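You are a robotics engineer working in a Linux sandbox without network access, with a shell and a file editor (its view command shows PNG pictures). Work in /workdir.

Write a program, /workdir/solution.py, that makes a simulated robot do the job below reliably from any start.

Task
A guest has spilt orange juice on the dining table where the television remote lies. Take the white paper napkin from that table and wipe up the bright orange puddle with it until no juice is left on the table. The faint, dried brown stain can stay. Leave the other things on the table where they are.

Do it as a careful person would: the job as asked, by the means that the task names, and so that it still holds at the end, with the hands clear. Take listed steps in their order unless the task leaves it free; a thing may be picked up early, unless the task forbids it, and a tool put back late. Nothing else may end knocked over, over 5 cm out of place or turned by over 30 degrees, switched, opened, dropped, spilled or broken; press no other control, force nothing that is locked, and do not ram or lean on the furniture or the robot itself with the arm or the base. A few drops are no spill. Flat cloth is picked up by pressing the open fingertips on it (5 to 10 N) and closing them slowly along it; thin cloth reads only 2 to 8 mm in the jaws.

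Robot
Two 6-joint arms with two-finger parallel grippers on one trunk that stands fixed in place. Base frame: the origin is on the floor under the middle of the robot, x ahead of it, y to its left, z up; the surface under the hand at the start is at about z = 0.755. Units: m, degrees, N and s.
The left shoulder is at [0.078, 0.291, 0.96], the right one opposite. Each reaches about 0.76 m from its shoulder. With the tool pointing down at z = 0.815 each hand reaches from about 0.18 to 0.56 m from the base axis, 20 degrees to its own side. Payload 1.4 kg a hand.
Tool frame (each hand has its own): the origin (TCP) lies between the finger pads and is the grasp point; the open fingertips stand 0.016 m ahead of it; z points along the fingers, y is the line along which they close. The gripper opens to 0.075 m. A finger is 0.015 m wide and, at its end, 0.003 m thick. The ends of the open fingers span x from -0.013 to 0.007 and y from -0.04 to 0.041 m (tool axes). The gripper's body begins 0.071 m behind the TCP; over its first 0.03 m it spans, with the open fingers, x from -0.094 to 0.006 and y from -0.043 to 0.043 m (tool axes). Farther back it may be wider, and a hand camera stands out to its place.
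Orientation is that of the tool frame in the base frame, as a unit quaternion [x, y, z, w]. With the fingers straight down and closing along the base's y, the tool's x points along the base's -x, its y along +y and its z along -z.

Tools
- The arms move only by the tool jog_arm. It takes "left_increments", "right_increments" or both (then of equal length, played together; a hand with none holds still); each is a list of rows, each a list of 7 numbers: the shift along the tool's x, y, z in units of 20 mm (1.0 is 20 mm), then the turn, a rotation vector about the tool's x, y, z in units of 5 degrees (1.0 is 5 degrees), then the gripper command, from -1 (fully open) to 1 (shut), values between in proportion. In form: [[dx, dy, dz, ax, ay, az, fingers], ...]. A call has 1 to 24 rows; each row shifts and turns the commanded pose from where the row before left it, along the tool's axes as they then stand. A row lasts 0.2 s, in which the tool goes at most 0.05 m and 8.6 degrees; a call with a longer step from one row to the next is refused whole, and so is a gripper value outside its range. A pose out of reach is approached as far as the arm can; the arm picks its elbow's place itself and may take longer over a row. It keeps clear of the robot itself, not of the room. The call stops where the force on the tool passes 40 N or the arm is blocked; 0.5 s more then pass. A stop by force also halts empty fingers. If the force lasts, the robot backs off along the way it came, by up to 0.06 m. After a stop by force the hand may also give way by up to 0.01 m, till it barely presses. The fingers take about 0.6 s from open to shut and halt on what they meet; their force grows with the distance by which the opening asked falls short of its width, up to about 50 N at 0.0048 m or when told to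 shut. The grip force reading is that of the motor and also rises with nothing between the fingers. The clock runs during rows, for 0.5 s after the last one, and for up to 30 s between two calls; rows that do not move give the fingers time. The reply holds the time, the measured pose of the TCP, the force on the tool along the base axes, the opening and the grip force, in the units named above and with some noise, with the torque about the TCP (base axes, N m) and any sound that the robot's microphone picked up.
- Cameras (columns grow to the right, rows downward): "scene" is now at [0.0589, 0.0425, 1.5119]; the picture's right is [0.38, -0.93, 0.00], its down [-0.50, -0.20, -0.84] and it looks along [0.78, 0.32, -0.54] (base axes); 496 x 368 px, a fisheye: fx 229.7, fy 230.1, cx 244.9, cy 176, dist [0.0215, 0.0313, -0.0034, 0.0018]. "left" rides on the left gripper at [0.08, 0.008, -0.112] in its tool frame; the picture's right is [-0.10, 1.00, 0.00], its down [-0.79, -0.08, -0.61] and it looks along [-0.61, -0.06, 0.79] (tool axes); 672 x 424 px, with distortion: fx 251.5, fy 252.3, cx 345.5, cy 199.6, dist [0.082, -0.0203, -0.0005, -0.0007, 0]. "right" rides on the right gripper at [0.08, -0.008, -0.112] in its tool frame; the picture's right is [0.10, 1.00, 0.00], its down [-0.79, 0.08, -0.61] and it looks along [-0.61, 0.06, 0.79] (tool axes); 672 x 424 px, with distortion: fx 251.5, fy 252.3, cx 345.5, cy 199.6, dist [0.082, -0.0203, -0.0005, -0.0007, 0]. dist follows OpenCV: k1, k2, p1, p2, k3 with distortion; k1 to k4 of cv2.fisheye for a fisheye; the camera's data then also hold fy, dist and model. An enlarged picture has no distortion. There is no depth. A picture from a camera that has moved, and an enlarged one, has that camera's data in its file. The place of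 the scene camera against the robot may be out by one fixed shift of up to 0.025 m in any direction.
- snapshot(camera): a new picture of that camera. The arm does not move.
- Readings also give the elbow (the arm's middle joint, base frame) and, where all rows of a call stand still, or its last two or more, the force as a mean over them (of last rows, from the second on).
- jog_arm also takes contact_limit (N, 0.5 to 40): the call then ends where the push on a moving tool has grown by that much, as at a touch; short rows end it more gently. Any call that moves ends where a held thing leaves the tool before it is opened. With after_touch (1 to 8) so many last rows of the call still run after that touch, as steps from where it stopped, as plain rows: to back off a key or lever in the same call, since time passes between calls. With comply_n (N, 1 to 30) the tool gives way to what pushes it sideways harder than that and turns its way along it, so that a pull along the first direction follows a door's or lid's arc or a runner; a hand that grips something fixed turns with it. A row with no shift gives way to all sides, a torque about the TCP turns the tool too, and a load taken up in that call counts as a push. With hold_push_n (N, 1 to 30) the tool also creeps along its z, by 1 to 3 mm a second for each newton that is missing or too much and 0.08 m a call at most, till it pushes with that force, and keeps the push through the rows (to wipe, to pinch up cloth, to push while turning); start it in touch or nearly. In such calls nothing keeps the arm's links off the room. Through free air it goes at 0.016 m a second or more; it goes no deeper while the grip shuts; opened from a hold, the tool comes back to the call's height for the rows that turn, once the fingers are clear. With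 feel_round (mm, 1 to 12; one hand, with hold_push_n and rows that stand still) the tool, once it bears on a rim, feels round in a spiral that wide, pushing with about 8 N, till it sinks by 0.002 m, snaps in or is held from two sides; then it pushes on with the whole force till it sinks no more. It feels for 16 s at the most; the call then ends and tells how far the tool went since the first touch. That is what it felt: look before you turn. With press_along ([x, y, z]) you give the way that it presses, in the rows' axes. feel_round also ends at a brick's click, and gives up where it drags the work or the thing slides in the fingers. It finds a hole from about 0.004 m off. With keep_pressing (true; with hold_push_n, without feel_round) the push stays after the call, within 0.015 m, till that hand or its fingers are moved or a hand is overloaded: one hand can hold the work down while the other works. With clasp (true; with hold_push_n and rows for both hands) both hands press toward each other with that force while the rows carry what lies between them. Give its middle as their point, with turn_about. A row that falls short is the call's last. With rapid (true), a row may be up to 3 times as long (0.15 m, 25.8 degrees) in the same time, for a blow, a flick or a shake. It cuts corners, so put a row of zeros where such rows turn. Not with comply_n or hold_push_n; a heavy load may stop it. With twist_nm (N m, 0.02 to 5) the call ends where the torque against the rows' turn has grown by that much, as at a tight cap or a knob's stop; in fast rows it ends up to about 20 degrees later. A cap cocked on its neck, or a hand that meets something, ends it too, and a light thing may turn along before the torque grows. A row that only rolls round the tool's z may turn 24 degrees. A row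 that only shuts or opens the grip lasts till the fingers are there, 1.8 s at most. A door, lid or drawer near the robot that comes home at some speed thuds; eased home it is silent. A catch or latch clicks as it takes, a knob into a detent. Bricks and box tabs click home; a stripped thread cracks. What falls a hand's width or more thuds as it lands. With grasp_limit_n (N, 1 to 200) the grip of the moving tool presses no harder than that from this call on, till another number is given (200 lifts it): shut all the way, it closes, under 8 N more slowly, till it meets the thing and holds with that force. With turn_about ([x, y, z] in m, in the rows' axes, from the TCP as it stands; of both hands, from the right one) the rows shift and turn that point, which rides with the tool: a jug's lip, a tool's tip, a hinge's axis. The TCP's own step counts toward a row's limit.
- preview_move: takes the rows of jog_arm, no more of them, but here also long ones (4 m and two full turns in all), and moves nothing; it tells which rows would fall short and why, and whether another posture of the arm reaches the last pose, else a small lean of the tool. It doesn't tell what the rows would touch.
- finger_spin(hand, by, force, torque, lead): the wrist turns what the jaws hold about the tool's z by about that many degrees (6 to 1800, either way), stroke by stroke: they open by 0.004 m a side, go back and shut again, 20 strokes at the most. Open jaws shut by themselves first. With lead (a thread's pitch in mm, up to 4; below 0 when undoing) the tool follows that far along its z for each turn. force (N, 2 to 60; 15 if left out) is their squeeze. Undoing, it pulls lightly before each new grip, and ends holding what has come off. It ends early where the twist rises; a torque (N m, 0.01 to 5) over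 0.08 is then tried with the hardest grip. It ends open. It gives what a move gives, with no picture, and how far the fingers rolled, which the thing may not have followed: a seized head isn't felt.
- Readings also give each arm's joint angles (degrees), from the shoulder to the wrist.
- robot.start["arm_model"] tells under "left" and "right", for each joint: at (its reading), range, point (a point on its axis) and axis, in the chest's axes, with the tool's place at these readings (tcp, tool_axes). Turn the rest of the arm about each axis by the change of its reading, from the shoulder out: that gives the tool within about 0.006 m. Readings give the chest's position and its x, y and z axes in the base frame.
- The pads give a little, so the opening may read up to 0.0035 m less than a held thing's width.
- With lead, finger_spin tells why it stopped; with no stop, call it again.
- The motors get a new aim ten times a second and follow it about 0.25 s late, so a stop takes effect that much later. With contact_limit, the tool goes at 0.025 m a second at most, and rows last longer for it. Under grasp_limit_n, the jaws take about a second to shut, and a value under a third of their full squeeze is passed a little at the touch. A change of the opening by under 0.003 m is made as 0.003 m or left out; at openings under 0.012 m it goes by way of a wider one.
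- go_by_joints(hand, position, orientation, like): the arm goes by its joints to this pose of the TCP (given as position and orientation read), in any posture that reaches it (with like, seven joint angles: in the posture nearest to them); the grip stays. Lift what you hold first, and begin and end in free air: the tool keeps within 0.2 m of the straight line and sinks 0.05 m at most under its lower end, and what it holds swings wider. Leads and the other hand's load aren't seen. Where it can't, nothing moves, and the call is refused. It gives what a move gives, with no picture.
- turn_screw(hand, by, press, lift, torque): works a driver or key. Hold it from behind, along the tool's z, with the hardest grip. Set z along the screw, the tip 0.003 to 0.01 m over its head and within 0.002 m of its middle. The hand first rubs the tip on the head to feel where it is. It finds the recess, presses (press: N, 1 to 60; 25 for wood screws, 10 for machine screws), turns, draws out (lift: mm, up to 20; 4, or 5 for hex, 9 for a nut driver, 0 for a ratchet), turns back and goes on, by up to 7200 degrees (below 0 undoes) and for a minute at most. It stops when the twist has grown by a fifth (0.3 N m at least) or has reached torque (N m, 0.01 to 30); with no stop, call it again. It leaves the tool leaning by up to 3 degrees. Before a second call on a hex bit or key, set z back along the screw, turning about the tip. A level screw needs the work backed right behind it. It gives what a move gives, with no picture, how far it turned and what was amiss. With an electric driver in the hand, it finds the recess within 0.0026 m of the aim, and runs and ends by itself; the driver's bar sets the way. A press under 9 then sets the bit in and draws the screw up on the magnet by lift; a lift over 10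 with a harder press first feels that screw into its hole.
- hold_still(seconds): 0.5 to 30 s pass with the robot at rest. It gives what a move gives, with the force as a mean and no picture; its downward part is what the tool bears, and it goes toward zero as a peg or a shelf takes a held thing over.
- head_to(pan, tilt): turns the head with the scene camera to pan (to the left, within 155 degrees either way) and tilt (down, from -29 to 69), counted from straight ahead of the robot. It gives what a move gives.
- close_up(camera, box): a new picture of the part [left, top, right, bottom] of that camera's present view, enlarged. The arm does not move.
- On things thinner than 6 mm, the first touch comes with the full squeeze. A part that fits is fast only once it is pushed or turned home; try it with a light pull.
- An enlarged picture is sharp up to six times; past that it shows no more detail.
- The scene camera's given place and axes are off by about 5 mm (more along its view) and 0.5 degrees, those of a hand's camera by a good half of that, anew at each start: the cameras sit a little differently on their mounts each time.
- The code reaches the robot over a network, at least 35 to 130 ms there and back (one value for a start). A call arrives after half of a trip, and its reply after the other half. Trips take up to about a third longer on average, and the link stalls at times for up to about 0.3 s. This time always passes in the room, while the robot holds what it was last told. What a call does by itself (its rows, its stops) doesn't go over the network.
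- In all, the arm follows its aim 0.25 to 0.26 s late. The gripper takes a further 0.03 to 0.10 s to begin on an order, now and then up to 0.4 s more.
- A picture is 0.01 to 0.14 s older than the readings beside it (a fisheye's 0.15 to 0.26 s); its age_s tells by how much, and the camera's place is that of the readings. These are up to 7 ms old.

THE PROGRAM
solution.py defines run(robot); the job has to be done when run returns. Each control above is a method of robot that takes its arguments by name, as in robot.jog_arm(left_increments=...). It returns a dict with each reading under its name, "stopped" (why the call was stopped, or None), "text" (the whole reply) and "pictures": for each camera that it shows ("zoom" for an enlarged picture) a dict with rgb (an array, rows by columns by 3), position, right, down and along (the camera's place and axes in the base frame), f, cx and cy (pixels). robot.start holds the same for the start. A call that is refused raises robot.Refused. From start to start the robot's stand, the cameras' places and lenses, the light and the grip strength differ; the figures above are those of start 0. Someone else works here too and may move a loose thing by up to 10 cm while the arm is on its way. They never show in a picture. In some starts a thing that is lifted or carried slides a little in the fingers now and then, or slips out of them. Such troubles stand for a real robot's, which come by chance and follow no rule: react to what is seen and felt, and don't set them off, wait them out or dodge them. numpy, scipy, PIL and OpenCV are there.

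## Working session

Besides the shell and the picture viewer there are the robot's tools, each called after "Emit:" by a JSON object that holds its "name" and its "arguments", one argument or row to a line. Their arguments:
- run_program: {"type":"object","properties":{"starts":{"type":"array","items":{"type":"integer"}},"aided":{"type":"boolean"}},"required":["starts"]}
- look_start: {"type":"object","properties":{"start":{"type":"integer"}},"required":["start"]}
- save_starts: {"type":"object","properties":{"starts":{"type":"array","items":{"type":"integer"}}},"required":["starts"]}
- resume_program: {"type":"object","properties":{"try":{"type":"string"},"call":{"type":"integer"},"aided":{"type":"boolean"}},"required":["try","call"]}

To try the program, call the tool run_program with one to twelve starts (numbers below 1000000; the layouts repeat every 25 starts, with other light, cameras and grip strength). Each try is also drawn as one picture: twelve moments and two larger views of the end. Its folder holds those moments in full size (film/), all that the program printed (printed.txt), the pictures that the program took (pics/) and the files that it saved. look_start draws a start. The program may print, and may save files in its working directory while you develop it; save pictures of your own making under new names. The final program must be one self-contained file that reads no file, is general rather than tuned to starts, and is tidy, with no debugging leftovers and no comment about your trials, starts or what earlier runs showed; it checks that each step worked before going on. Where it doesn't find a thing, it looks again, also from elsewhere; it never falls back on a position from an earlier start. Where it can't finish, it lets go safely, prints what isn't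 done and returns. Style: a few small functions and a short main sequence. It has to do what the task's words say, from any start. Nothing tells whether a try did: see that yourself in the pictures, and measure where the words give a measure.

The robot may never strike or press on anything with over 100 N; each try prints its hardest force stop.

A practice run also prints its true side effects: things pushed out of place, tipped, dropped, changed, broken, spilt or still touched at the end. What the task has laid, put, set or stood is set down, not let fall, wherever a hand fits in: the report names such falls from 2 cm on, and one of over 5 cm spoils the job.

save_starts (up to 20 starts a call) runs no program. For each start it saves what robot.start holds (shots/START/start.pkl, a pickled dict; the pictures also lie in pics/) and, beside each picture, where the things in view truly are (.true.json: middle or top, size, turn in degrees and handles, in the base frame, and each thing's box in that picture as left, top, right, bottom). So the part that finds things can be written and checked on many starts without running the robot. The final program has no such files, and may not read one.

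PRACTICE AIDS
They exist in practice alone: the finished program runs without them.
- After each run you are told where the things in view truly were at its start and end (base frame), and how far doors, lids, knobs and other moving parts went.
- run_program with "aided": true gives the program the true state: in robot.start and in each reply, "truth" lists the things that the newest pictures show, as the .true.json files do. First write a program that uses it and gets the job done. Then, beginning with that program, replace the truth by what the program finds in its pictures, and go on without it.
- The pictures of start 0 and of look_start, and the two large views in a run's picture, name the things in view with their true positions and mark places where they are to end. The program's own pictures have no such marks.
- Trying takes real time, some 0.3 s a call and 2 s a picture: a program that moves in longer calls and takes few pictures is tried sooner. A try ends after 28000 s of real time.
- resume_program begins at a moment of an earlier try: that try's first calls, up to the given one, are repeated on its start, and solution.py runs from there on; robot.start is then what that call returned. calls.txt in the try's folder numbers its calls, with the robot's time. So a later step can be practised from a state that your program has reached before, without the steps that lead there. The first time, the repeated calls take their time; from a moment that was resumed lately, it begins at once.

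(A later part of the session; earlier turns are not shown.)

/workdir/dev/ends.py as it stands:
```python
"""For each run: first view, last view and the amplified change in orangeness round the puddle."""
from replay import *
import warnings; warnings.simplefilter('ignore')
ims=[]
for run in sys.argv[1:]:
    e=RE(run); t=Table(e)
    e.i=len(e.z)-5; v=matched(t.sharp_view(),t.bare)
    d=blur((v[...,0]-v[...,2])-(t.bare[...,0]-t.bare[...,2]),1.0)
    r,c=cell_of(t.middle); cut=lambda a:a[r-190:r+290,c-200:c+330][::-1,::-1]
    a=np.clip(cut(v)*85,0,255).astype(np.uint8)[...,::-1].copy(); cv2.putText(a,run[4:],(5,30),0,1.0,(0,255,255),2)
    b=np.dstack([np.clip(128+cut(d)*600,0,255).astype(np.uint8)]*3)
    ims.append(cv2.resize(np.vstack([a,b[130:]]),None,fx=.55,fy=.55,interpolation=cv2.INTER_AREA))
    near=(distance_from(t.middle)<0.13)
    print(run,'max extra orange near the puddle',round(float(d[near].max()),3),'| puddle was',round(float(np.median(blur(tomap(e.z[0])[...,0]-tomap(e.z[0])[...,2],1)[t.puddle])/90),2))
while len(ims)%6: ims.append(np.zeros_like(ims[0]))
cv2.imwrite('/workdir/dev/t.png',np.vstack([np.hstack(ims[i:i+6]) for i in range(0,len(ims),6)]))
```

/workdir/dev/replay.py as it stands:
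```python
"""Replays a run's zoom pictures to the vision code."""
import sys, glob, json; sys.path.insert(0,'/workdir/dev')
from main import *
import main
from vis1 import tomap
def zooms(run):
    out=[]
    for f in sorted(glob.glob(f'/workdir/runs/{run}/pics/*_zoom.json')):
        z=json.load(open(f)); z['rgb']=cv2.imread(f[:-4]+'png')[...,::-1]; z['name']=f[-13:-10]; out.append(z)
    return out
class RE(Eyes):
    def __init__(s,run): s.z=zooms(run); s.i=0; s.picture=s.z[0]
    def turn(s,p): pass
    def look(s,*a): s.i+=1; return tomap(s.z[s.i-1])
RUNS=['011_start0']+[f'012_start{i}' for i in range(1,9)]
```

Emit:
{"name": "run_program", "arguments": {
  "starts": [100,101,102,103,104,105,106,107,108,109,110,111]
}}

```text
start 100: the program ran to its end; ended at 179 s after 117 calls; force stops 0; side effects: none; picture: runs/015_start100/film.png
truly, at the start (base frame, m): paper napkin middle [0.651, 0.143, 0.755], its own corners [[0.577, 0.02, 0.755], [0.769, 0.066, 0.755], [0.724, 0.259, 0.757], [0.532, 0.214, 0.755]], 100% lying open; dollar coin middle [0.27, -0.12, 0.756], turned 20.0 degrees; remote volume down button middle [0.339, 0.015, 0.778], slid to -0.0 (shut 0.0, open 0.003); remote volume up button middle [0.336, 0.037, 0.778], slid to -0.0 (shut 0.0, open 0.003); dollar coin middle [0.26, -0.2, 0.756], turned 80.0 degrees; remote channel down button middle [0.332, 0.066, 0.778], slid to -0.0 (shut 0.0, open 0.003); remote power button middle [0.322, 0.134, 0.778], slid to -0.0 (shut 0.0, open 0.003); remote channel up button middle [0.328, 0.095, 0.778], slid to -0.0 (shut 0.0, open 0.003); television remote middle [0.33, 0.08, 0.765], turned 8.0 degrees; plastic juice cup middle [0.35, -0.35, 0.801], turned 0.0 degrees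; breakfast roll middle [0.6, -0.432, 0.778]; used breakfast plate middle [0.6, -0.43, 0.762], turned 0.0 degrees
truly, at the end (base frame, m): paper napkin middle [0.581, 0.139, 0.763], its own corners [[0.593, 0.141, 0.755], [0.655, 0.146, 0.755], [0.63, 0.126, 0.756], [0.575, 0.194, 0.757]], 28% lying open; plastic juice cup middle [0.35, -0.35, 0.801], turned 0.0 degrees; dollar coin middle [0.26, -0.2, 0.756], turned 80.0 degrees; remote power button middle [0.322, 0.134, 0.778], slid to -0.0 (shut 0.0, open 0.003); dollar coin middle [0.27, -0.12, 0.756], turned 20.0 degrees; remote channel up button middle [0.328, 0.095, 0.778], slid to -0.0 (shut 0.0, open 0.003); breakfast roll middle [0.6, -0.432, 0.778]; used breakfast plate middle [0.6, -0.43, 0.762], turned 0.0 degrees; television remote middle [0.33, 0.08, 0.765], turned 8.0 degrees; remote channel down button middle [0.332, 0.066, 0.778], slid to -0.0 (shut 0.0, open 0.003); remote volume up button middle [0.336, 0.037, 0.778], slid to -0.0 (shut 0.0, open 0.003)
truly, parts that move: remote volume down button slides from 0 (shut) to 3 (open) mm: -0 at the start, -0 to -0 on the way, -0 at the end; remote volume up button slides from 0 (shut) to 3 (open) mm: -0 at the start, -0 to -0 on the way, -0 at the end; remote channel down button slides from 0 (shut) to 3 (open) mm: -0 at the start, -0 to -0 on the way, -0 at the end; remote power button slides from 0 (shut) to 3 (open) mm: -0 at the start, -0 to -0 on the way, -0 at the end; remote channel up button slides from 0 (shut) to 3 (open) mm: -0 at the start, -0 to -0 on the way, -0 at the end
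After 0 rounds, 56.31 cm2 of juice are to be seen.
After 1 rounds, 10.61 cm2 of juice are to be seen.
After 2 rounds, 0.00 cm2 of juice are to be seen.
After 3 rounds, 0.00 cm2 of juice are to be seen.
Done: the juice is wiped up and the napkin lies on the table again.

start 101: the program ran to its end; ended at 188 s after 121 calls; force stops 0; side effects: none; picture: runs/015_start101/film.png
truly, at the start (base frame, m): paper napkin middle [0.651, 0.043, 0.755], its own corners [[0.577, -0.08, 0.755], [0.769, -0.034, 0.755], [0.724, 0.159, 0.757], [0.532, 0.114, 0.755]], 100% lying open; remote power button middle [0.322, 0.034, 0.778], slid to -0.0 (shut 0.0, open 0.003); remote channel up button middle [0.328, -0.005, 0.778], slid to -0.0 (shut 0.0, open 0.003); remote channel down button middle [0.332, -0.034, 0.778], slid to -0.0 (shut 0.0, open 0.003); remote volume down button middle [0.339, -0.085, 0.778], slid to -0.0 (shut 0.0, open 0.003); television remote middle [0.33, -0.02, 0.765], turned 8.0 degrees; remote volume up button middle [0.336, -0.063, 0.778], slid to -0.0 (shut 0.0, open 0.003); dollar coin middle [0.27, -0.22, 0.756], turned 20.0 degrees; dollar coin middle [0.26, -0.3, 0.756], turned 80.0 degrees; plastic juice cup middle [0.35, -0.45, 0.801], turned 0.0 degrees
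truly, at the end (base frame, m): paper napkin middle [0.573, 0.079, 0.763], its own corners [[0.553, 0.097, 0.761], [0.646, 0.014, 0.755], [0.603, 0.063, 0.757], [0.533, 0.128, 0.755]], 34% lying open; plastic juice cup middle [0.35, -0.45, 0.801], turned 0.0 degrees; dollar coin middle [0.26, -0.3, 0.756], turned 80.0 degrees; dollar coin middle [0.27, -0.22, 0.756], turned 20.0 degrees; remote volume down button middle [0.339, -0.085, 0.778], slid to -0.0 (shut 0.0, open 0.003); breakfast roll middle [0.6, -0.532, 0.778]; remote volume up button middle [0.336, -0.063, 0.778], slid to -0.0 (shut 0.0, open 0.003); used breakfast plate middle [0.6, -0.53, 0.762], turned 0.0 degrees; remote power button middle [0.322, 0.034, 0.778], slid to -0.0 (shut 0.0, open 0.003); remote channel down button middle [0.332, -0.034, 0.778], slid to -0.0 (shut 0.0, open 0.003)
truly, parts that move: remote power button slides from 0 (shut) to 3 (open) mm: -0 at the start, -0 to -0 on the way, -0 at the end; remote channel up button slides from 0 (shut) to 3 (open) mm: -0 at the start, -0 to -0 on the way, -0 at the end; remote channel down button slides from 0 (shut) to 3 (open) mm: -0 at the start, -0 to -0 on the way, -0 at the end; remote volume down button slides from 0 (shut) to 3 (open) mm: -0 at the start, -0 to -0 on the way, -0 at the end; remote volume up button slides from 0 (shut) to 3 (open) mm: -0 at the start, -0 to -0 on the way, -0 at the end
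After 0 rounds, 58.73 cm2 of juice are to be seen.
After 1 rounds, 16.62 cm2 of juice are to be seen.
After 2 rounds, 0.00 cm2 of juice are to be seen.
After 3 rounds, 0.00 cm2 of juice are to be seen.
Done: the juice is wiped up and the napkin lies on the table again.

start 102: the program ran to its end; ended at 222 s after 136 calls; force stops 0; side effects: none; picture: runs/015_start102/film.png
truly, at the start (base frame, m): paper napkin middle [0.651, 0.093, 0.755], its own corners [[0.577, -0.03, 0.755], [0.769, 0.016, 0.755], [0.724, 0.209, 0.757], [0.532, 0.164, 0.755]], 100% lying open; remote power button middle [0.322, 0.084, 0.778], slid to -0.0 (shut 0.0, open 0.003); remote channel up button middle [0.328, 0.045, 0.778], slid to -0.0 (shut 0.0, open 0.003); remote volume down button middle [0.339, -0.035, 0.778], slid to -0.0 (shut 0.0, open 0.003); dollar coin middle [0.27, -0.17, 0.756], turned 20.0 degrees; remote channel down button middle [0.332, 0.016, 0.778], slid to -0.0 (shut 0.0, open 0.003); remote volume up button middle [0.336, -0.013, 0.778], slid to -0.0 (shut 0.0, open 0.003); television remote middle [0.33, 0.03, 0.765], turned 8.0 degrees; dollar coin middle [0.26, -0.25, 0.756], turned 80.0 degrees; plastic juice cup middle [0.35, -0.4, 0.801], turned 0.0 degrees
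truly, at the end (base frame, m): paper napkin middle [0.581, 0.117, 0.765], its own corners [[0.6, 0.121, 0.755], [0.636, 0.135, 0.755], [0.622, 0.098, 0.755], [0.55, 0.169, 0.756]], 25% lying open; plastic juice cup middle [0.35, -0.4, 0.801], turned 0.0 degrees; dollar coin middle [0.26, -0.25, 0.756], turned 80.0 degrees; dollar coin middle [0.27, -0.17, 0.756], turned 20.0 degrees; remote power button middle [0.322, 0.084, 0.778], slid to -0.0 (shut 0.0, open 0.003); breakfast roll middle [0.6, -0.482, 0.778]; used breakfast plate middle [0.6, -0.48, 0.762], turned 0.0 degrees; remote channel up button middle [0.328, 0.045, 0.778], slid to -0.0 (shut 0.0, open 0.003); remote volume down button middle [0.339, -0.035, 0.778], slid to -0.0 (shut 0.0, open 0.003)
truly, parts that move: remote power button slides from 0 (shut) to 3 (open) mm: -0 at the start, -0 to -0 on the way, -0 at the end; remote channel up button slides from 0 (shut) to 3 (open) mm: -0 at the start, -0 to -0 on the way, -0 at the end; remote volume down button slides from 0 (shut) to 3 (open) mm: -0 at the start, -0 to -0 on the way, -0 at the end; remote channel down button slides from 0 (shut) to 3 (open) mm: -0 at the start, -0 to -0 on the way, -0 at the end; remote volume up button slides from 0 (shut) to 3 (open) mm: -0 at the start, -0 to -0 on the way, -0 at the end
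After 0 rounds, 59.28 cm2 of juice are to be seen.
After 1 rounds, 34.23 cm2 of juice are to be seen.
After 2 rounds, 2.77 cm2 of juice are to be seen.
After 3 rounds, 3.03 cm2 of juice are to be seen.
After 4 rounds, 0.00 cm2 of juice are to be seen.
Done: the juice is wiped up and the napkin lies on the table again.

start 103: the program ran to its end; ended at 197 s after 115 calls; force stops 0; side effects: none; picture: runs/015_start103/film.png
truly, at the start (base frame, m): paper napkin middle [0.651, 0.143, 0.755], its own corners [[0.577, 0.02, 0.755], [0.769, 0.066, 0.755], [0.724, 0.259, 0.757], [0.532, 0.214, 0.755]], 100% lying open; remote power button middle [0.322, 0.134, 0.778], slid to -0.0 (shut 0.0, open 0.003); remote channel up button middle [0.328, 0.095, 0.778], slid to -0.0 (shut 0.0, open 0.003); television remote middle [0.33, 0.08, 0.765], turned 8.0 degrees; remote channel down button middle [0.332, 0.066, 0.778], slid to -0.0 (shut 0.0, open 0.003); remote volume up button middle [0.336, 0.037, 0.778], slid to -0.0 (shut 0.0, open 0.003); dollar coin middle [0.27, -0.12, 0.756], turned 20.0 degrees; dollar coin middle [0.26, -0.2, 0.756], turned 80.0 degrees; remote volume down button middle [0.339, 0.015, 0.778], slid to -0.0 (shut 0.0, open 0.003); plastic juice cup middle [0.35, -0.35, 0.801], turned 0.0 degrees
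truly, at the end (base frame, m): paper napkin middle [0.596, 0.164, 0.764], its own corners [[0.589, 0.144, 0.759], [0.683, 0.158, 0.755], [0.652, 0.149, 0.759], [0.564, 0.194, 0.761]], 28% lying open; plastic juice cup middle [0.35, -0.35, 0.801], turned 0.0 degrees; dollar coin middle [0.26, -0.2, 0.756], turned 80.0 degrees; remote power button middle [0.322, 0.134, 0.778], slid to -0.0 (shut 0.0, open 0.003); dollar coin middle [0.27, -0.12, 0.756], turned 20.0 degrees; remote channel up button middle [0.328, 0.095, 0.778], slid to -0.0 (shut 0.0, open 0.003); breakfast roll middle [0.6, -0.432, 0.778]; television remote middle [0.33, 0.08, 0.765], turned 8.0 degrees; used breakfast plate middle [0.6, -0.43, 0.762], turned 0.0 degrees; remote channel down button middle [0.332, 0.066, 0.778], slid to -0.0 (shut 0.0, open 0.003); remote volume up button middle [0.336, 0.037, 0.778], slid to -0.0 (shut 0.0, open 0.003)
truly, parts that move: remote power button slides from 0 (shut) to 3 (open) mm: -0 at the start, -0 to -0 on the way, -0 at the end; remote channel up button slides from 0 (shut) to 3 (open) mm: -0 at the start, -0 to -0 on the way, -0 at the end; remote channel down button slides from 0 (shut) to 3 (open) mm: -0 at the start, -0 to -0 on the way, -0 at the end; remote volume up button slides from 0 (shut) to 3 (open) mm: -0 at the start, -0 to -0 on the way, -0 at the end; remote volume down button slides from 0 (shut) to 3 (open) mm: -0 at the start, -0 to -0 on the way, -0 at the end
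After 0 rounds, 57.25 cm2 of juice are to be seen.
After 1 rounds, 23.06 cm2 of juice are to be seen.
After 2 rounds, 0.00 cm2 of juice are to be seen.
After 3 rounds, 0.00 cm2 of juice are to be seen.
Done: the juice is wiped up and the napkin lies on the table again.

start 104: the program ran to its end; ended at 196 s after 127 calls; force stops 0; side effects: none; picture: runs/015_start104/film.png
truly, at the start (base frame, m): paper napkin middle [0.651, 0.043, 0.755], its own corners [[0.577, -0.08, 0.755], [0.769, -0.034, 0.755], [0.724, 0.159, 0.757], [0.532, 0.114, 0.755]], 100% lying open; remote power button middle [0.322, 0.034, 0.778], slid to -0.0 (shut 0.0, open 0.003); remote channel up button middle [0.328, -0.005, 0.778], slid to -0.0 (shut 0.0, open 0.003); remote volume down button middle [0.339, -0.085, 0.778], slid to -0.0 (shut 0.0, open 0.003); remote channel down button middle [0.332, -0.034, 0.778], slid to -0.0 (shut 0.0, open 0.003); remote volume up button middle [0.336, -0.063, 0.778], slid to -0.0 (shut 0.0, open 0.003); television remote middle [0.33, -0.02, 0.765], turned 8.0 degrees; dollar coin middle [0.27, -0.22, 0.756], turned 20.0 degrees; dollar coin middle [0.26, -0.3, 0.756], turned 80.0 degrees; plastic juice cup middle [0.35, -0.45, 0.801], turned 0.0 degrees
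truly, at the end (base frame, m): paper napkin middle [0.567, 0.041, 0.767], its own corners [[0.559, 0.019, 0.755], [0.63, 0.05, 0.755], [0.607, 0.036, 0.756], [0.532, 0.073, 0.755]], 26% lying open; plastic juice cup middle [0.35, -0.45, 0.801], turned 0.0 degrees; dollar coin middle [0.26, -0.3, 0.756], turned 80.0 degrees; dollar coin middle [0.27, -0.22, 0.756], turned 20.0 degrees; remote volume down button middle [0.339, -0.085, 0.778], slid to -0.0 (shut 0.0, open 0.003); breakfast roll middle [0.6, -0.532, 0.778]; used breakfast plate middle [0.6, -0.53, 0.762], turned 0.0 degrees; remote volume up button middle [0.336, -0.063, 0.778], slid to -0.0 (shut 0.0, open 0.003); remote power button middle [0.322, 0.034, 0.778], slid to -0.0 (shut 0.0, open 0.003)
truly, parts that move: remote power button slides from 0 (shut) to 3 (open) mm: -0 at the start, -0 to -0 on the way, -0 at the end; remote channel up button slides from 0 (shut) to 3 (open) mm: -0 at the start, -0 to -0 on the way, -0 at the end; remote volume down button slides from 0 (shut) to 3 (open) mm: -0 at the start, -0 to -0 on the way, -0 at the end; remote channel down button slides from 0 (shut) to 3 (open) mm: -0 at the start, -0 to -0 on the way, -0 at the end; remote volume up button slides from 0 (shut) to 3 (open) mm: -0 at the start, -0 to -0 on the way, -0 at the end
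After 0 rounds, 58.09 cm2 of juice are to be seen.
After 1 rounds, 0.30 cm2 of juice are to be seen.
After 2 rounds, 0.00 cm2 of juice are to be seen.
After 3 rounds, 0.00 cm2 of juice are to be seen.
Done: the juice is wiped up and the napkin lies on the table again.

start 105: the program ran to its end; ended at 187 s after 120 calls; force stops 0; side effects: none; picture: runs/015_start105/film.png
truly, at the start (base frame, m): paper napkin middle [0.651, 0.093, 0.755], its own corners [[0.577, -0.03, 0.755], [0.769, 0.016, 0.755], [0.724, 0.209, 0.757], [0.532, 0.164, 0.755]], 100% lying open; remote power button middle [0.322, 0.084, 0.778], slid to -0.0 (shut 0.0, open 0.003); dollar coin middle [0.27, -0.17, 0.756], turned 20.0 degrees; remote volume down button middle [0.339, -0.035, 0.778], slid to -0.0 (shut 0.0, open 0.003); remote channel up button middle [0.328, 0.045, 0.778], slid to -0.0 (shut 0.0, open 0.003); remote volume up button middle [0.336, -0.013, 0.778], slid to -0.0 (shut 0.0, open 0.003); dollar coin middle [0.26, -0.25, 0.756], turned 80.0 degrees; remote channel down button middle [0.332, 0.016, 0.778], slid to -0.0 (shut 0.0, open 0.003); television remote middle [0.33, 0.03, 0.765], turned 8.0 degrees; plastic juice cup middle [0.35, -0.4, 0.801], turned 0.0 degrees; breakfast roll middle [0.6, -0.482, 0.778]; used breakfast plate middle [0.6, -0.48, 0.762], turned 0.0 degrees
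truly, at the end (base frame, m): paper napkin middle [0.579, 0.111, 0.764], its own corners [[0.603, 0.108, 0.755], [0.65, 0.118, 0.755], [0.618, 0.12, 0.755], [0.538, 0.131, 0.755]], 25% lying open; plastic juice cup middle [0.35, -0.4, 0.801], turned 0.0 degrees; dollar coin middle [0.26, -0.25, 0.756], turned 80.0 degrees; dollar coin middle [0.27, -0.17, 0.756], turned 20.0 degrees; breakfast roll middle [0.6, -0.482, 0.778]; remote power button middle [0.322, 0.084, 0.778], slid to -0.0 (shut 0.0, open 0.003); used breakfast plate middle [0.6, -0.48, 0.762], turned 0.0 degrees; remote channel up button middle [0.328, 0.045, 0.778], slid to -0.0 (shut 0.0, open 0.003); remote volume down button middle [0.339, -0.035, 0.778], slid to -0.0 (shut 0.0, open 0.003)
truly, parts that move: remote power button slides from 0 (shut) to 3 (open) mm: -0 at the start, -0 to -0 on the way, -0 at the end; remote volume down button slides from 0 (shut) to 3 (open) mm: -0 at the start, -0 to -0 on the way, -0 at the end; remote channel up button slides from 0 (shut) to 3 (open) mm: -0 at the start, -0 to -0 on the way, -0 at the end; remote volume up button slides from 0 (shut) to 3 (open) mm: -0 at the start, -0 to -0 on the way, -0 at the end; remote channel down button slides from 0 (shut) to 3 (open) mm: -0 at the start, -0 to -0 on the way, -0 at the end
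After 0 rounds, 58.16 cm2 of juice are to be seen.
After 1 rounds, 25.86 cm2 of juice are to be seen.
After 2 rounds, 2.89 cm2 of juice are to be seen.
After 3 rounds, 0.00 cm2 of juice are to be seen.
Done: the juice is wiped up and the napkin lies on the table again.

start 106: the program ran to its end; ended at 180 s after 113 calls; force stops 0; side effects: none; picture: runs/015_start106/film.png
truly, at the start (base frame, m): paper napkin middle [0.651, 0.143, 0.755], its own corners [[0.577, 0.02, 0.755], [0.769, 0.066, 0.755], [0.724, 0.259, 0.757], [0.532, 0.214, 0.755]], 100% lying open; remote power button middle [0.322, 0.134, 0.778], slid to -0.0 (shut 0.0, open 0.003); remote channel up button middle [0.328, 0.095, 0.778], slid to -0.0 (shut 0.0, open 0.003); remote channel down button middle [0.332, 0.066, 0.778], slid to -0.0 (shut 0.0, open 0.003); television remote middle [0.33, 0.08, 0.765], turned 8.0 degrees; remote volume up button middle [0.336, 0.037, 0.778], slid to -0.0 (shut 0.0, open 0.003); remote volume down button middle [0.339, 0.015, 0.778], slid to -0.0 (shut 0.0, open 0.003); dollar coin middle [0.27, -0.12, 0.756], turned 20.0 degrees; dollar coin middle [0.26, -0.2, 0.756], turned 80.0 degrees; plastic juice cup middle [0.35, -0.35, 0.801], turned 0.0 degrees; breakfast roll middle [0.6, -0.432, 0.778]; used breakfast plate middle [0.6, -0.43, 0.762], turned 0.0 degrees
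truly, at the end (base frame, m): paper napkin middle [0.586, 0.158, 0.766], its own corners [[0.616, 0.145, 0.761], [0.671, 0.179, 0.755], [0.619, 0.149, 0.755], [0.558, 0.194, 0.755]], 23% lying open; plastic juice cup middle [0.35, -0.35, 0.801], turned 0.0 degrees; dollar coin middle [0.26, -0.2, 0.756], turned 80.0 degrees; remote power button middle [0.322, 0.134, 0.778], slid to -0.0 (shut 0.0, open 0.003); remote channel up button middle [0.328, 0.095, 0.778], slid to -0.0 (shut 0.0, open 0.003); dollar coin middle [0.27, -0.12, 0.756], turned 20.0 degrees; breakfast roll middle [0.6, -0.432, 0.778]; television remote middle [0.33, 0.08, 0.765], turned 8.0 degrees; remote channel down button middle [0.332, 0.066, 0.778], slid to -0.0 (shut 0.0, open 0.003); used breakfast plate middle [0.6, -0.43, 0.762], turned 0.0 degrees; remote volume up button middle [0.336, 0.037, 0.778], slid to -0.0 (shut 0.0, open 0.003)
truly, parts that move: remote power button slides from 0 (shut) to 3 (open) mm: -0 at the start, -0 to -0 on the way, -0 at the end; remote channel up button slides from 0 (shut) to 3 (open) mm: -0 at the start, -0 to -0 on the way, -0 at the end; remote channel down button slides from 0 (shut) to 3 (open) mm: -0 at the start, -0 to -0 on the way, -0 at the end; remote volume up button slides from 0 (shut) to 3 (open) mm: -0 at the start, -0 to -0 on the way, -0 at the end; remote volume down button slides from 0 (shut) to 3 (open) mm: -0 at the start, -0 to -0 on the way, -0 at the end
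After 0 rounds, 58.72 cm2 of juice are to be seen.
After 1 rounds, 6.24 cm2 of juice are to be seen.
After 2 rounds, 0.00 cm2 of juice are to be seen.
After 3 rounds, 0.00 cm2 of juice are to be seen.
Done: the juice is wiped up and the napkin lies on the table again.

start 107: the program ran to its end; ended at 230 s after 143 calls; force stops 0; side effects: none; picture: runs/015_start107/film.png
truly, at the start (base frame, m): paper napkin middle [0.651, 0.043, 0.755], its own corners [[0.577, -0.08, 0.755], [0.769, -0.034, 0.755], [0.724, 0.159, 0.757], [0.532, 0.114, 0.755]], 100% lying open; remote power button middle [0.322, 0.034, 0.778], slid to -0.0 (shut 0.0, open 0.003); remote channel up button middle [0.328, -0.005, 0.778], slid to -0.0 (shut 0.0, open 0.003); remote channel down button middle [0.332, -0.034, 0.778], slid to -0.0 (shut 0.0, open 0.003); television remote middle [0.33, -0.02, 0.765], turned 8.0 degrees; remote volume up button middle [0.336, -0.063, 0.778], slid to -0.0 (shut 0.0, open 0.003); remote volume down button middle [0.339, -0.085, 0.778], slid to -0.0 (shut 0.0, open 0.003); dollar coin middle [0.27, -0.22, 0.756], turned 20.0 degrees; dollar coin middle [0.26, -0.3, 0.756], turned 80.0 degrees; plastic juice cup middle [0.35, -0.45, 0.801], turned 0.0 degrees
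truly, at the end (base frame, m): paper napkin middle [0.569, 0.09, 0.765], its own corners [[0.61, 0.096, 0.755], [0.635, 0.112, 0.755], [0.591, 0.079, 0.763], [0.535, 0.103, 0.758]], 21% lying open; plastic juice cup middle [0.35, -0.45, 0.801], turned 0.0 degrees; dollar coin middle [0.26, -0.3, 0.756], turned 80.0 degrees; dollar coin middle [0.27, -0.22, 0.756], turned 20.0 degrees; remote volume down button middle [0.339, -0.085, 0.778], slid to -0.0 (shut 0.0, open 0.003); breakfast roll middle [0.6, -0.532, 0.778]; remote volume up button middle [0.336, -0.063, 0.778], slid to -0.0 (shut 0.0, open 0.003); used breakfast plate middle [0.6, -0.53, 0.762], turned 0.0 degrees; remote channel down button middle [0.332, -0.034, 0.778], slid to -0.0 (shut 0.0, open 0.003); remote power button middle [0.322, 0.034, 0.778], slid to -0.0 (shut 0.0, open 0.003)
truly, parts that move: remote power button slides from 0 (shut) to 3 (open) mm: -0 at the start, -0 to -0 on the way, -0 at the end; remote channel up button slides from 0 (shut) to 3 (open) mm: -0 at the start, -0 to -0 on the way, -0 at the end; remote channel down button slides from 0 (shut) to 3 (open) mm: -0 at the start, -0 to -0 on the way, -0 at the end; remote volume up button slides from 0 (shut) to 3 (open) mm: -0 at the start, -0 to -0 on the way, -0 at the end; remote volume down button slides from 0 (shut) to 3 (open) mm: -0 at the start, -0 to -0 on the way, -0 at the end
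Trying again: the napkin had to be drawn nearer first.
After 0 rounds, 58.76 cm2 of juice are to be seen.
After 1 rounds, 50.62 cm2 of juice are to be seen.
After 2 rounds, 2.09 cm2 of juice are to be seen.
After 3 rounds, 0.00 cm2 of juice are to be seen.
Done: the juice is wiped up and the napkin lies on the table again.

start 108: the program ran to its end; ended at 190 s after 119 calls; force stops 0; side effects: none; picture: runs/015_start108/film.png
truly, at the start (base frame, m): paper napkin middle [0.651, 0.093, 0.755], its own corners [[0.577, -0.03, 0.755], [0.769, 0.016, 0.755], [0.724, 0.209, 0.757], [0.532, 0.164, 0.755]], 100% lying open; remote power button middle [0.322, 0.084, 0.778], slid to -0.0 (shut 0.0, open 0.003); remote channel up button middle [0.328, 0.045, 0.778], slid to -0.0 (shut 0.0, open 0.003); dollar coin middle [0.27, -0.17, 0.756], turned 20.0 degrees; remote channel down button middle [0.332, 0.016, 0.778], slid to -0.0 (shut 0.0, open 0.003); television remote middle [0.33, 0.03, 0.765], turned 8.0 degrees; dollar coin middle [0.26, -0.25, 0.756], turned 80.0 degrees; remote volume down button middle [0.339, -0.035, 0.778], slid to -0.0 (shut 0.0, open 0.003); remote volume up button middle [0.336, -0.013, 0.778], slid to -0.0 (shut 0.0, open 0.003); plastic juice cup middle [0.35, -0.4, 0.801], turned 0.0 degrees; breakfast roll middle [0.6, -0.482, 0.778]; used breakfast plate middle [0.6, -0.48, 0.762], turned 0.0 degrees
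truly, at the end (base frame, m): paper napkin middle [0.58, 0.109, 0.765], its own corners [[0.608, 0.104, 0.758], [0.618, 0.137, 0.755], [0.642, 0.096, 0.762], [0.55, 0.164, 0.755]], 23% lying open; plastic juice cup middle [0.35, -0.4, 0.801], turned 0.0 degrees; dollar coin middle [0.26, -0.25, 0.756], turned 80.0 degrees; dollar coin middle [0.27, -0.17, 0.756], turned 20.0 degrees; breakfast roll middle [0.6, -0.482, 0.778]; remote power button middle [0.322, 0.084, 0.778], slid to -0.0 (shut 0.0, open 0.003); used breakfast plate middle [0.6, -0.48, 0.762], turned 0.0 degrees; remote channel up button middle [0.328, 0.045, 0.778], slid to -0.0 (shut 0.0, open 0.003); remote volume down button middle [0.339, -0.035, 0.778], slid to -0.0 (shut 0.0, open 0.003)
truly, parts that move: remote power button slides from 0 (shut) to 3 (open) mm: -0 at the start, -0 to -0 on the way, -0 at the end; remote channel up button slides from 0 (shut) to 3 (open) mm: -0 at the start, -0 to -0 on the way, -0 at the end; remote channel down button slides from 0 (shut) to 3 (open) mm: -0 at the start, -0 to -0 on the way, -0 at the end; remote volume down button slides from 0 (shut) to 3 (open) mm: -0 at the start, -0 to -0 on the way, -0 at the end; remote volume up button slides from 0 (shut) to 3 (open) mm: -0 at the start, -0 to -0 on the way, -0 at the end
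After 0 rounds, 57.64 cm2 of juice are to be seen.
After 1 rounds, 13.33 cm2 of juice are to be seen.
After 2 rounds, 0.00 cm2 of juice are to be seen.
After 3 rounds, 0.00 cm2 of juice are to be seen.
Done: the juice is wiped up and the napkin lies on the table again.

start 109: the program ran to its end; ended at 183 s after 113 calls; force stops 0; side effects: none; picture: runs/015_start109/film.png
truly, at the start (base frame, m): paper napkin middle [0.651, 0.143, 0.755], its own corners [[0.577, 0.02, 0.755], [0.769, 0.066, 0.755], [0.724, 0.259, 0.757], [0.532, 0.214, 0.755]], 100% lying open; remote power button middle [0.322, 0.134, 0.778], slid to -0.0 (shut 0.0, open 0.003); remote channel up button middle [0.328, 0.095, 0.778], slid to -0.0 (shut 0.0, open 0.003); remote channel down button middle [0.332, 0.066, 0.778], slid to -0.0 (shut 0.0, open 0.003); television remote middle [0.33, 0.08, 0.765], turned 8.0 degrees; dollar coin middle [0.27, -0.12, 0.756], turned 20.0 degrees; remote volume up button middle [0.336, 0.037, 0.778], slid to -0.0 (shut 0.0, open 0.003); dollar coin middle [0.26, -0.2, 0.756], turned 80.0 degrees; remote volume down button middle [0.339, 0.015, 0.778], slid to -0.0 (shut 0.0, open 0.003); plastic juice cup middle [0.35, -0.35, 0.801], turned 0.0 degrees
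truly, at the end (base frame, m): paper napkin middle [0.587, 0.17, 0.764], its own corners [[0.578, 0.159, 0.755], [0.659, 0.171, 0.755], [0.618, 0.157, 0.755], [0.577, 0.203, 0.761]], 29% lying open; plastic juice cup middle [0.35, -0.35, 0.801], turned 0.0 degrees; dollar coin middle [0.26, -0.2, 0.756], turned 80.0 degrees; remote power button middle [0.322, 0.134, 0.778], slid to -0.0 (shut 0.0, open 0.003); remote channel up button middle [0.328, 0.095, 0.778], slid to -0.0 (shut 0.0, open 0.003); dollar coin middle [0.27, -0.12, 0.756], turned 20.0 degrees; television remote middle [0.33, 0.08, 0.765], turned 8.0 degrees; breakfast roll middle [0.6, -0.432, 0.778]; remote channel down button middle [0.332, 0.066, 0.778], slid to -0.0 (shut 0.0, open 0.003); used breakfast plate middle [0.6, -0.43, 0.762], turned 0.0 degrees; remote volume up button middle [0.336, 0.037, 0.778], slid to -0.0 (shut 0.0, open 0.003)
truly, parts that move: remote power button slides from 0 (shut) to 3 (open) mm: -0 at the start, -0 to -0 on the way, -0 at the end; remote channel up button slides from 0 (shut) to 3 (open) mm: -0 at the start, -0 to -0 on the way, -0 at the end; remote channel down button slides from 0 (shut) to 3 (open) mm: -0 at the start, -0 to -0 on the way, -0 at the end; remote volume up button slides from 0 (shut) to 3 (open) mm: -0 at the start, -0 to -0 on the way, -0 at the end; remote volume down button slides from 0 (shut) to 3 (open) mm: -0 at the start, -0 to -0 on the way, -0 at the end
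After 0 rounds, 57.45 cm2 of juice are to be seen.
After 1 rounds, 9.33 cm2 of juice are to be seen.
After 2 rounds, 0.00 cm2 of juice are to be seen.
After 3 rounds, 0.00 cm2 of juice are to be seen.
Done: the juice is wiped up and the napkin lies on the table again.

start 110: the program ran to its end; ended at 235 s after 145 calls; force stops 0; side effects: none; picture: runs/015_start110/film.png
truly, at the start (base frame, m): paper napkin middle [0.651, 0.043, 0.755], its own corners [[0.577, -0.08, 0.755], [0.769, -0.034, 0.755], [0.724, 0.159, 0.757], [0.532, 0.114, 0.755]], 100% lying open; remote volume down button middle [0.339, -0.085, 0.778], slid to -0.0 (shut 0.0, open 0.003); remote volume up button middle [0.336, -0.063, 0.778], slid to -0.0 (shut 0.0, open 0.003); remote power button middle [0.322, 0.034, 0.778], slid to -0.0 (shut 0.0, open 0.003); dollar coin middle [0.27, -0.22, 0.756], turned 20.0 degrees; remote channel down button middle [0.332, -0.034, 0.778], slid to -0.0 (shut 0.0, open 0.003); remote channel up button middle [0.328, -0.005, 0.778], slid to -0.0 (shut 0.0, open 0.003); television remote middle [0.33, -0.02, 0.765], turned 8.0 degrees; dollar coin middle [0.26, -0.3, 0.756], turned 80.0 degrees; plastic juice cup middle [0.35, -0.45, 0.801], turned 0.0 degrees
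truly, at the end (base frame, m): paper napkin middle [0.561, 0.092, 0.765], its own corners [[0.601, 0.07, 0.757], [0.613, 0.113, 0.757], [0.58, 0.089, 0.755], [0.522, 0.118, 0.755]], 26% lying open; plastic juice cup middle [0.35, -0.45, 0.801], turned 0.0 degrees; dollar coin middle [0.26, -0.3, 0.756], turned 80.0 degrees; dollar coin middle [0.27, -0.22, 0.756], turned 20.0 degrees; remote volume down button middle [0.339, -0.085, 0.778], slid to -0.0 (shut 0.0, open 0.003); remote volume up button middle [0.336, -0.063, 0.778], slid to -0.0 (shut 0.0, open 0.003); breakfast roll middle [0.6, -0.532, 0.778]; used breakfast plate middle [0.6, -0.53, 0.762], turned 0.0 degrees; remote channel down button middle [0.332, -0.034, 0.778], slid to -0.0 (shut 0.0, open 0.003); remote power button middle [0.322, 0.034, 0.778], slid to -0.0 (shut 0.0, open 0.003)
truly, parts that move: remote volume down button slides from 0 (shut) to 3 (open) mm: -0 at the start, -0 to -0 on the way, -0 at the end; remote volume up button slides from 0 (shut) to 3 (open) mm: -0 at the start, -0 to -0 on the way, -0 at the end; remote power button slides from 0 (shut) to 3 (open) mm: -0 at the start, -0 to -0 on the way, -0 at the end; remote channel down button slides from 0 (shut) to 3 (open) mm: -0 at the start, -0 to -0 on the way, -0 at the end; remote channel up button slides from 0 (shut) to 3 (open) mm: -0 at the start, -0 to -0 on the way, -0 at the end
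Trying again: the napkin had to be drawn nearer first.
After 0 rounds, 60.16 cm2 of juice are to be seen.
After 1 rounds, 14.71 cm2 of juice are to be seen.
After 2 rounds, 0.00 cm2 of juice are to be seen.
After 3 rounds, 0.00 cm2 of juice are to be seen.
Done: the juice is wiped up and the napkin lies on the table again.

start 111: the program ran to its end; ended at 192 s after 119 calls; force stops 0; side effects: none; picture: runs/015_start111/film.png
truly, at the start (base frame, m): paper napkin middle [0.651, 0.093, 0.755], its own corners [[0.577, -0.03, 0.755], [0.769, 0.016, 0.755], [0.724, 0.209, 0.757], [0.532, 0.164, 0.755]], 100% lying open; remote volume down button middle [0.339, -0.035, 0.778], slid to -0.0 (shut 0.0, open 0.003); dollar coin middle [0.27, -0.17, 0.756], turned 20.0 degrees; remote volume up button middle [0.336, -0.013, 0.778], slid to -0.0 (shut 0.0, open 0.003); remote power button middle [0.322, 0.084, 0.778], slid to -0.0 (shut 0.0, open 0.003); remote channel up button middle [0.328, 0.045, 0.778], slid to -0.0 (shut 0.0, open 0.003); remote channel down button middle [0.332, 0.016, 0.778], slid to -0.0 (shut 0.0, open 0.003); dollar coin middle [0.26, -0.25, 0.756], turned 80.0 degrees; television remote middle [0.33, 0.03, 0.765], turned 8.0 degrees; plastic juice cup middle [0.35, -0.4, 0.801], turned 0.0 degrees; breakfast roll middle [0.6, -0.482, 0.778]; used breakfast plate middle [0.6, -0.48, 0.762], turned 0.0 degrees
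truly, at the end (base frame, m): paper napkin middle [0.579, 0.119, 0.765], its own corners [[0.605, 0.13, 0.755], [0.644, 0.144, 0.755], [0.619, 0.102, 0.761], [0.559, 0.164, 0.758]], 26% lying open; plastic juice cup middle [0.35, -0.4, 0.801], turned 0.0 degrees; dollar coin middle [0.26, -0.25, 0.756], turned 80.0 degrees; dollar coin middle [0.27, -0.17, 0.756], turned 20.0 degrees; remote power button middle [0.322, 0.084, 0.778], slid to -0.0 (shut 0.0, open 0.003); breakfast roll middle [0.6, -0.482, 0.778]; used breakfast plate middle [0.6, -0.48, 0.762], turned 0.0 degrees; remote channel up button middle [0.328, 0.045, 0.778], slid to -0.0 (shut 0.0, open 0.003)
truly, parts that move: remote volume down button slides from 0 (shut) to 3 (open) mm: -0 at the start, -0 to -0 on the way, -0 at the end; remote volume up button slides from 0 (shut) to 3 (open) mm: -0 at the start, -0 to -0 on the way, -0 at the end; remote power button slides from 0 (shut) to 3 (open) mm: -0 at the start, -0 to -0 on the way, -0 at the end; remote channel up button slides from 0 (shut) to 3 (open) mm: -0 at the start, -0 to -0 on the way, -0 at the end; remote channel down button slides from 0 (shut) to 3 (open) mm: -0 at the start, -0 to -0 on the way, -0 at the end
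After 0 rounds, 58.72 cm2 of juice are to be seen.
After 1 rounds, 37.18 cm2 of juice are to be seen.
After 2 rounds, 0.11 cm2 of juice are to be seen.
After 3 rounds, 0.00 cm2 of juice are to be seen.
Done: the juice is wiped up and the napkin lies on the table again.
```

```bash
cd /workdir/dev && python3 ends.py $(for s in 100 101 102 103 104 105 106 107 108 109 110 111; do echo 015_start$s; done); cd ..; md5sum solution.py dev/main.py runs/015_start100/solution.py; grep -nE "open\(|pickle|imwrite|truth" solution.py
```

```text
015_start100 max extra orange near the puddle 0.036 | puddle was 1.47
015_start101 max extra orange near the puddle 0.033 | puddle was 1.37
015_start102 max extra orange near the puddle 0.017 | puddle was 1.28
015_start103 max extra orange near the puddle 0.018 | puddle was 1.32
015_start104 max extra orange near the puddle 0.03 | puddle was 1.48
015_start105 max extra orange near the puddle 0.026 | puddle was 1.56
015_start106 max extra orange near the puddle 0.03 | puddle was 1.27
015_start107 max extra orange near the puddle 0.023 | puddle was 1.3
015_start108 max extra orange near the puddle 0.023 | puddle was 1.38
015_start109 max extra orange near the puddle 0.024 | puddle was 1.48
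015_start110 max extra orange near the puddle 0.023 | puddle was 1.46
015_start111 max extra orange near the puddle 0.028 | puddle was 1.53
dd5009fc355d45f5ad9e780b67a5dcc3  solution.py
dd5009fc355d45f5ad9e780b67a5dcc3  dev/main.py
dd5009fc355d45f5ad9e780b67a5dcc3  runs/015_start100/solution.py
```

View /workdir/dev/t.png

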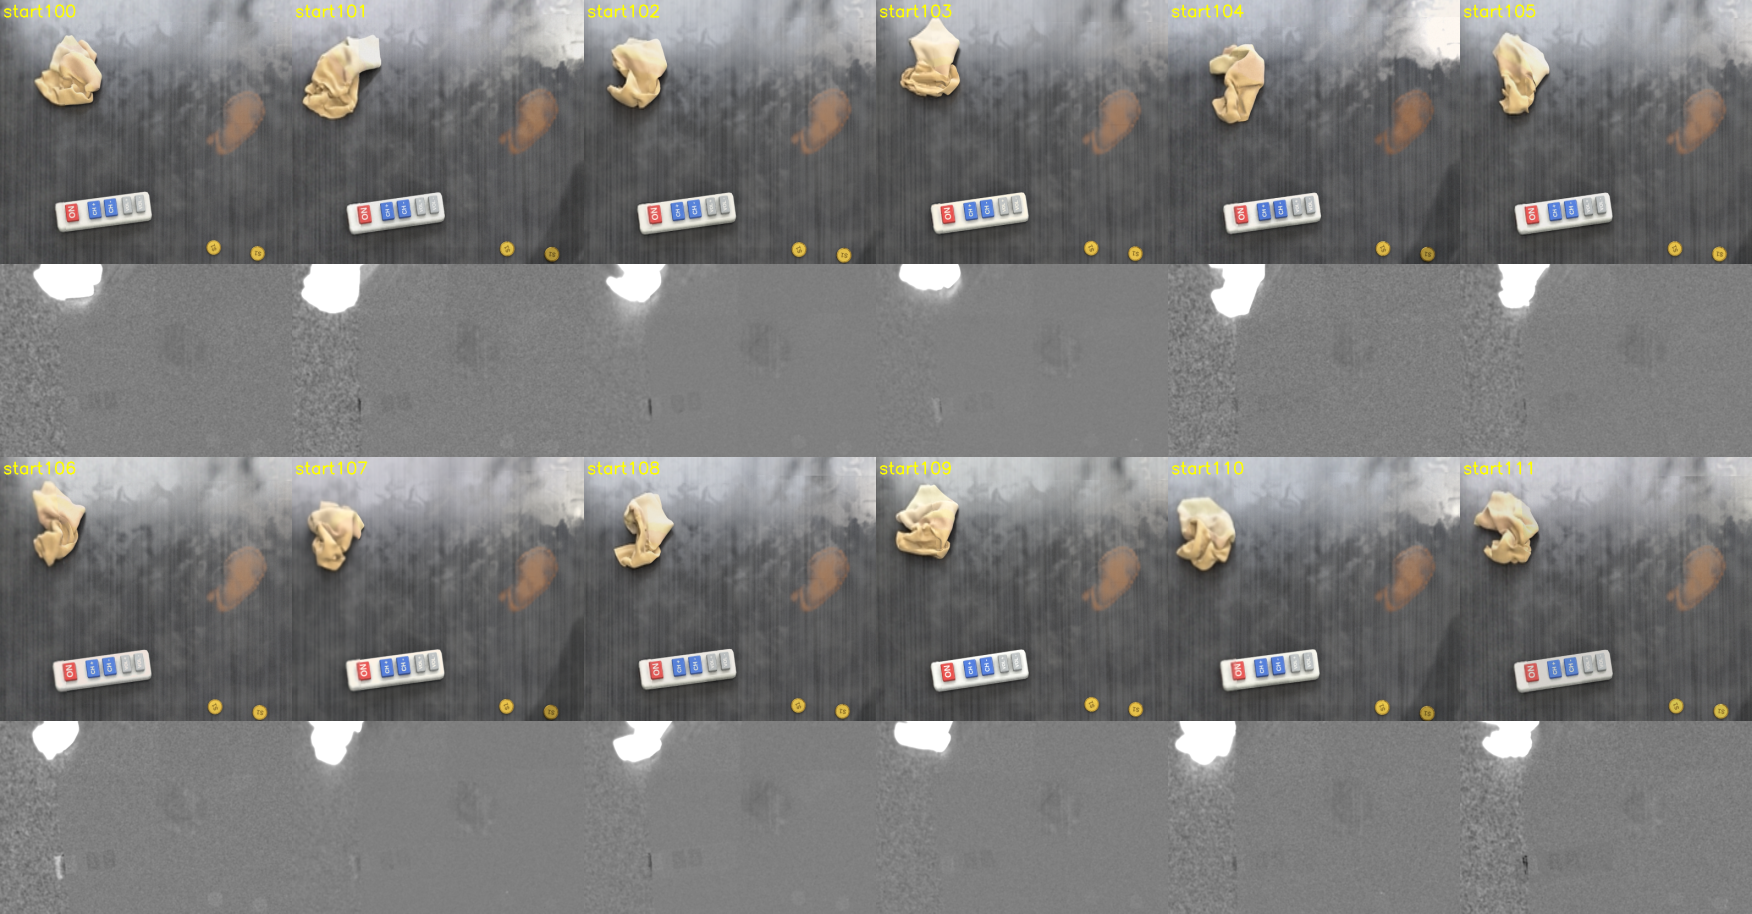

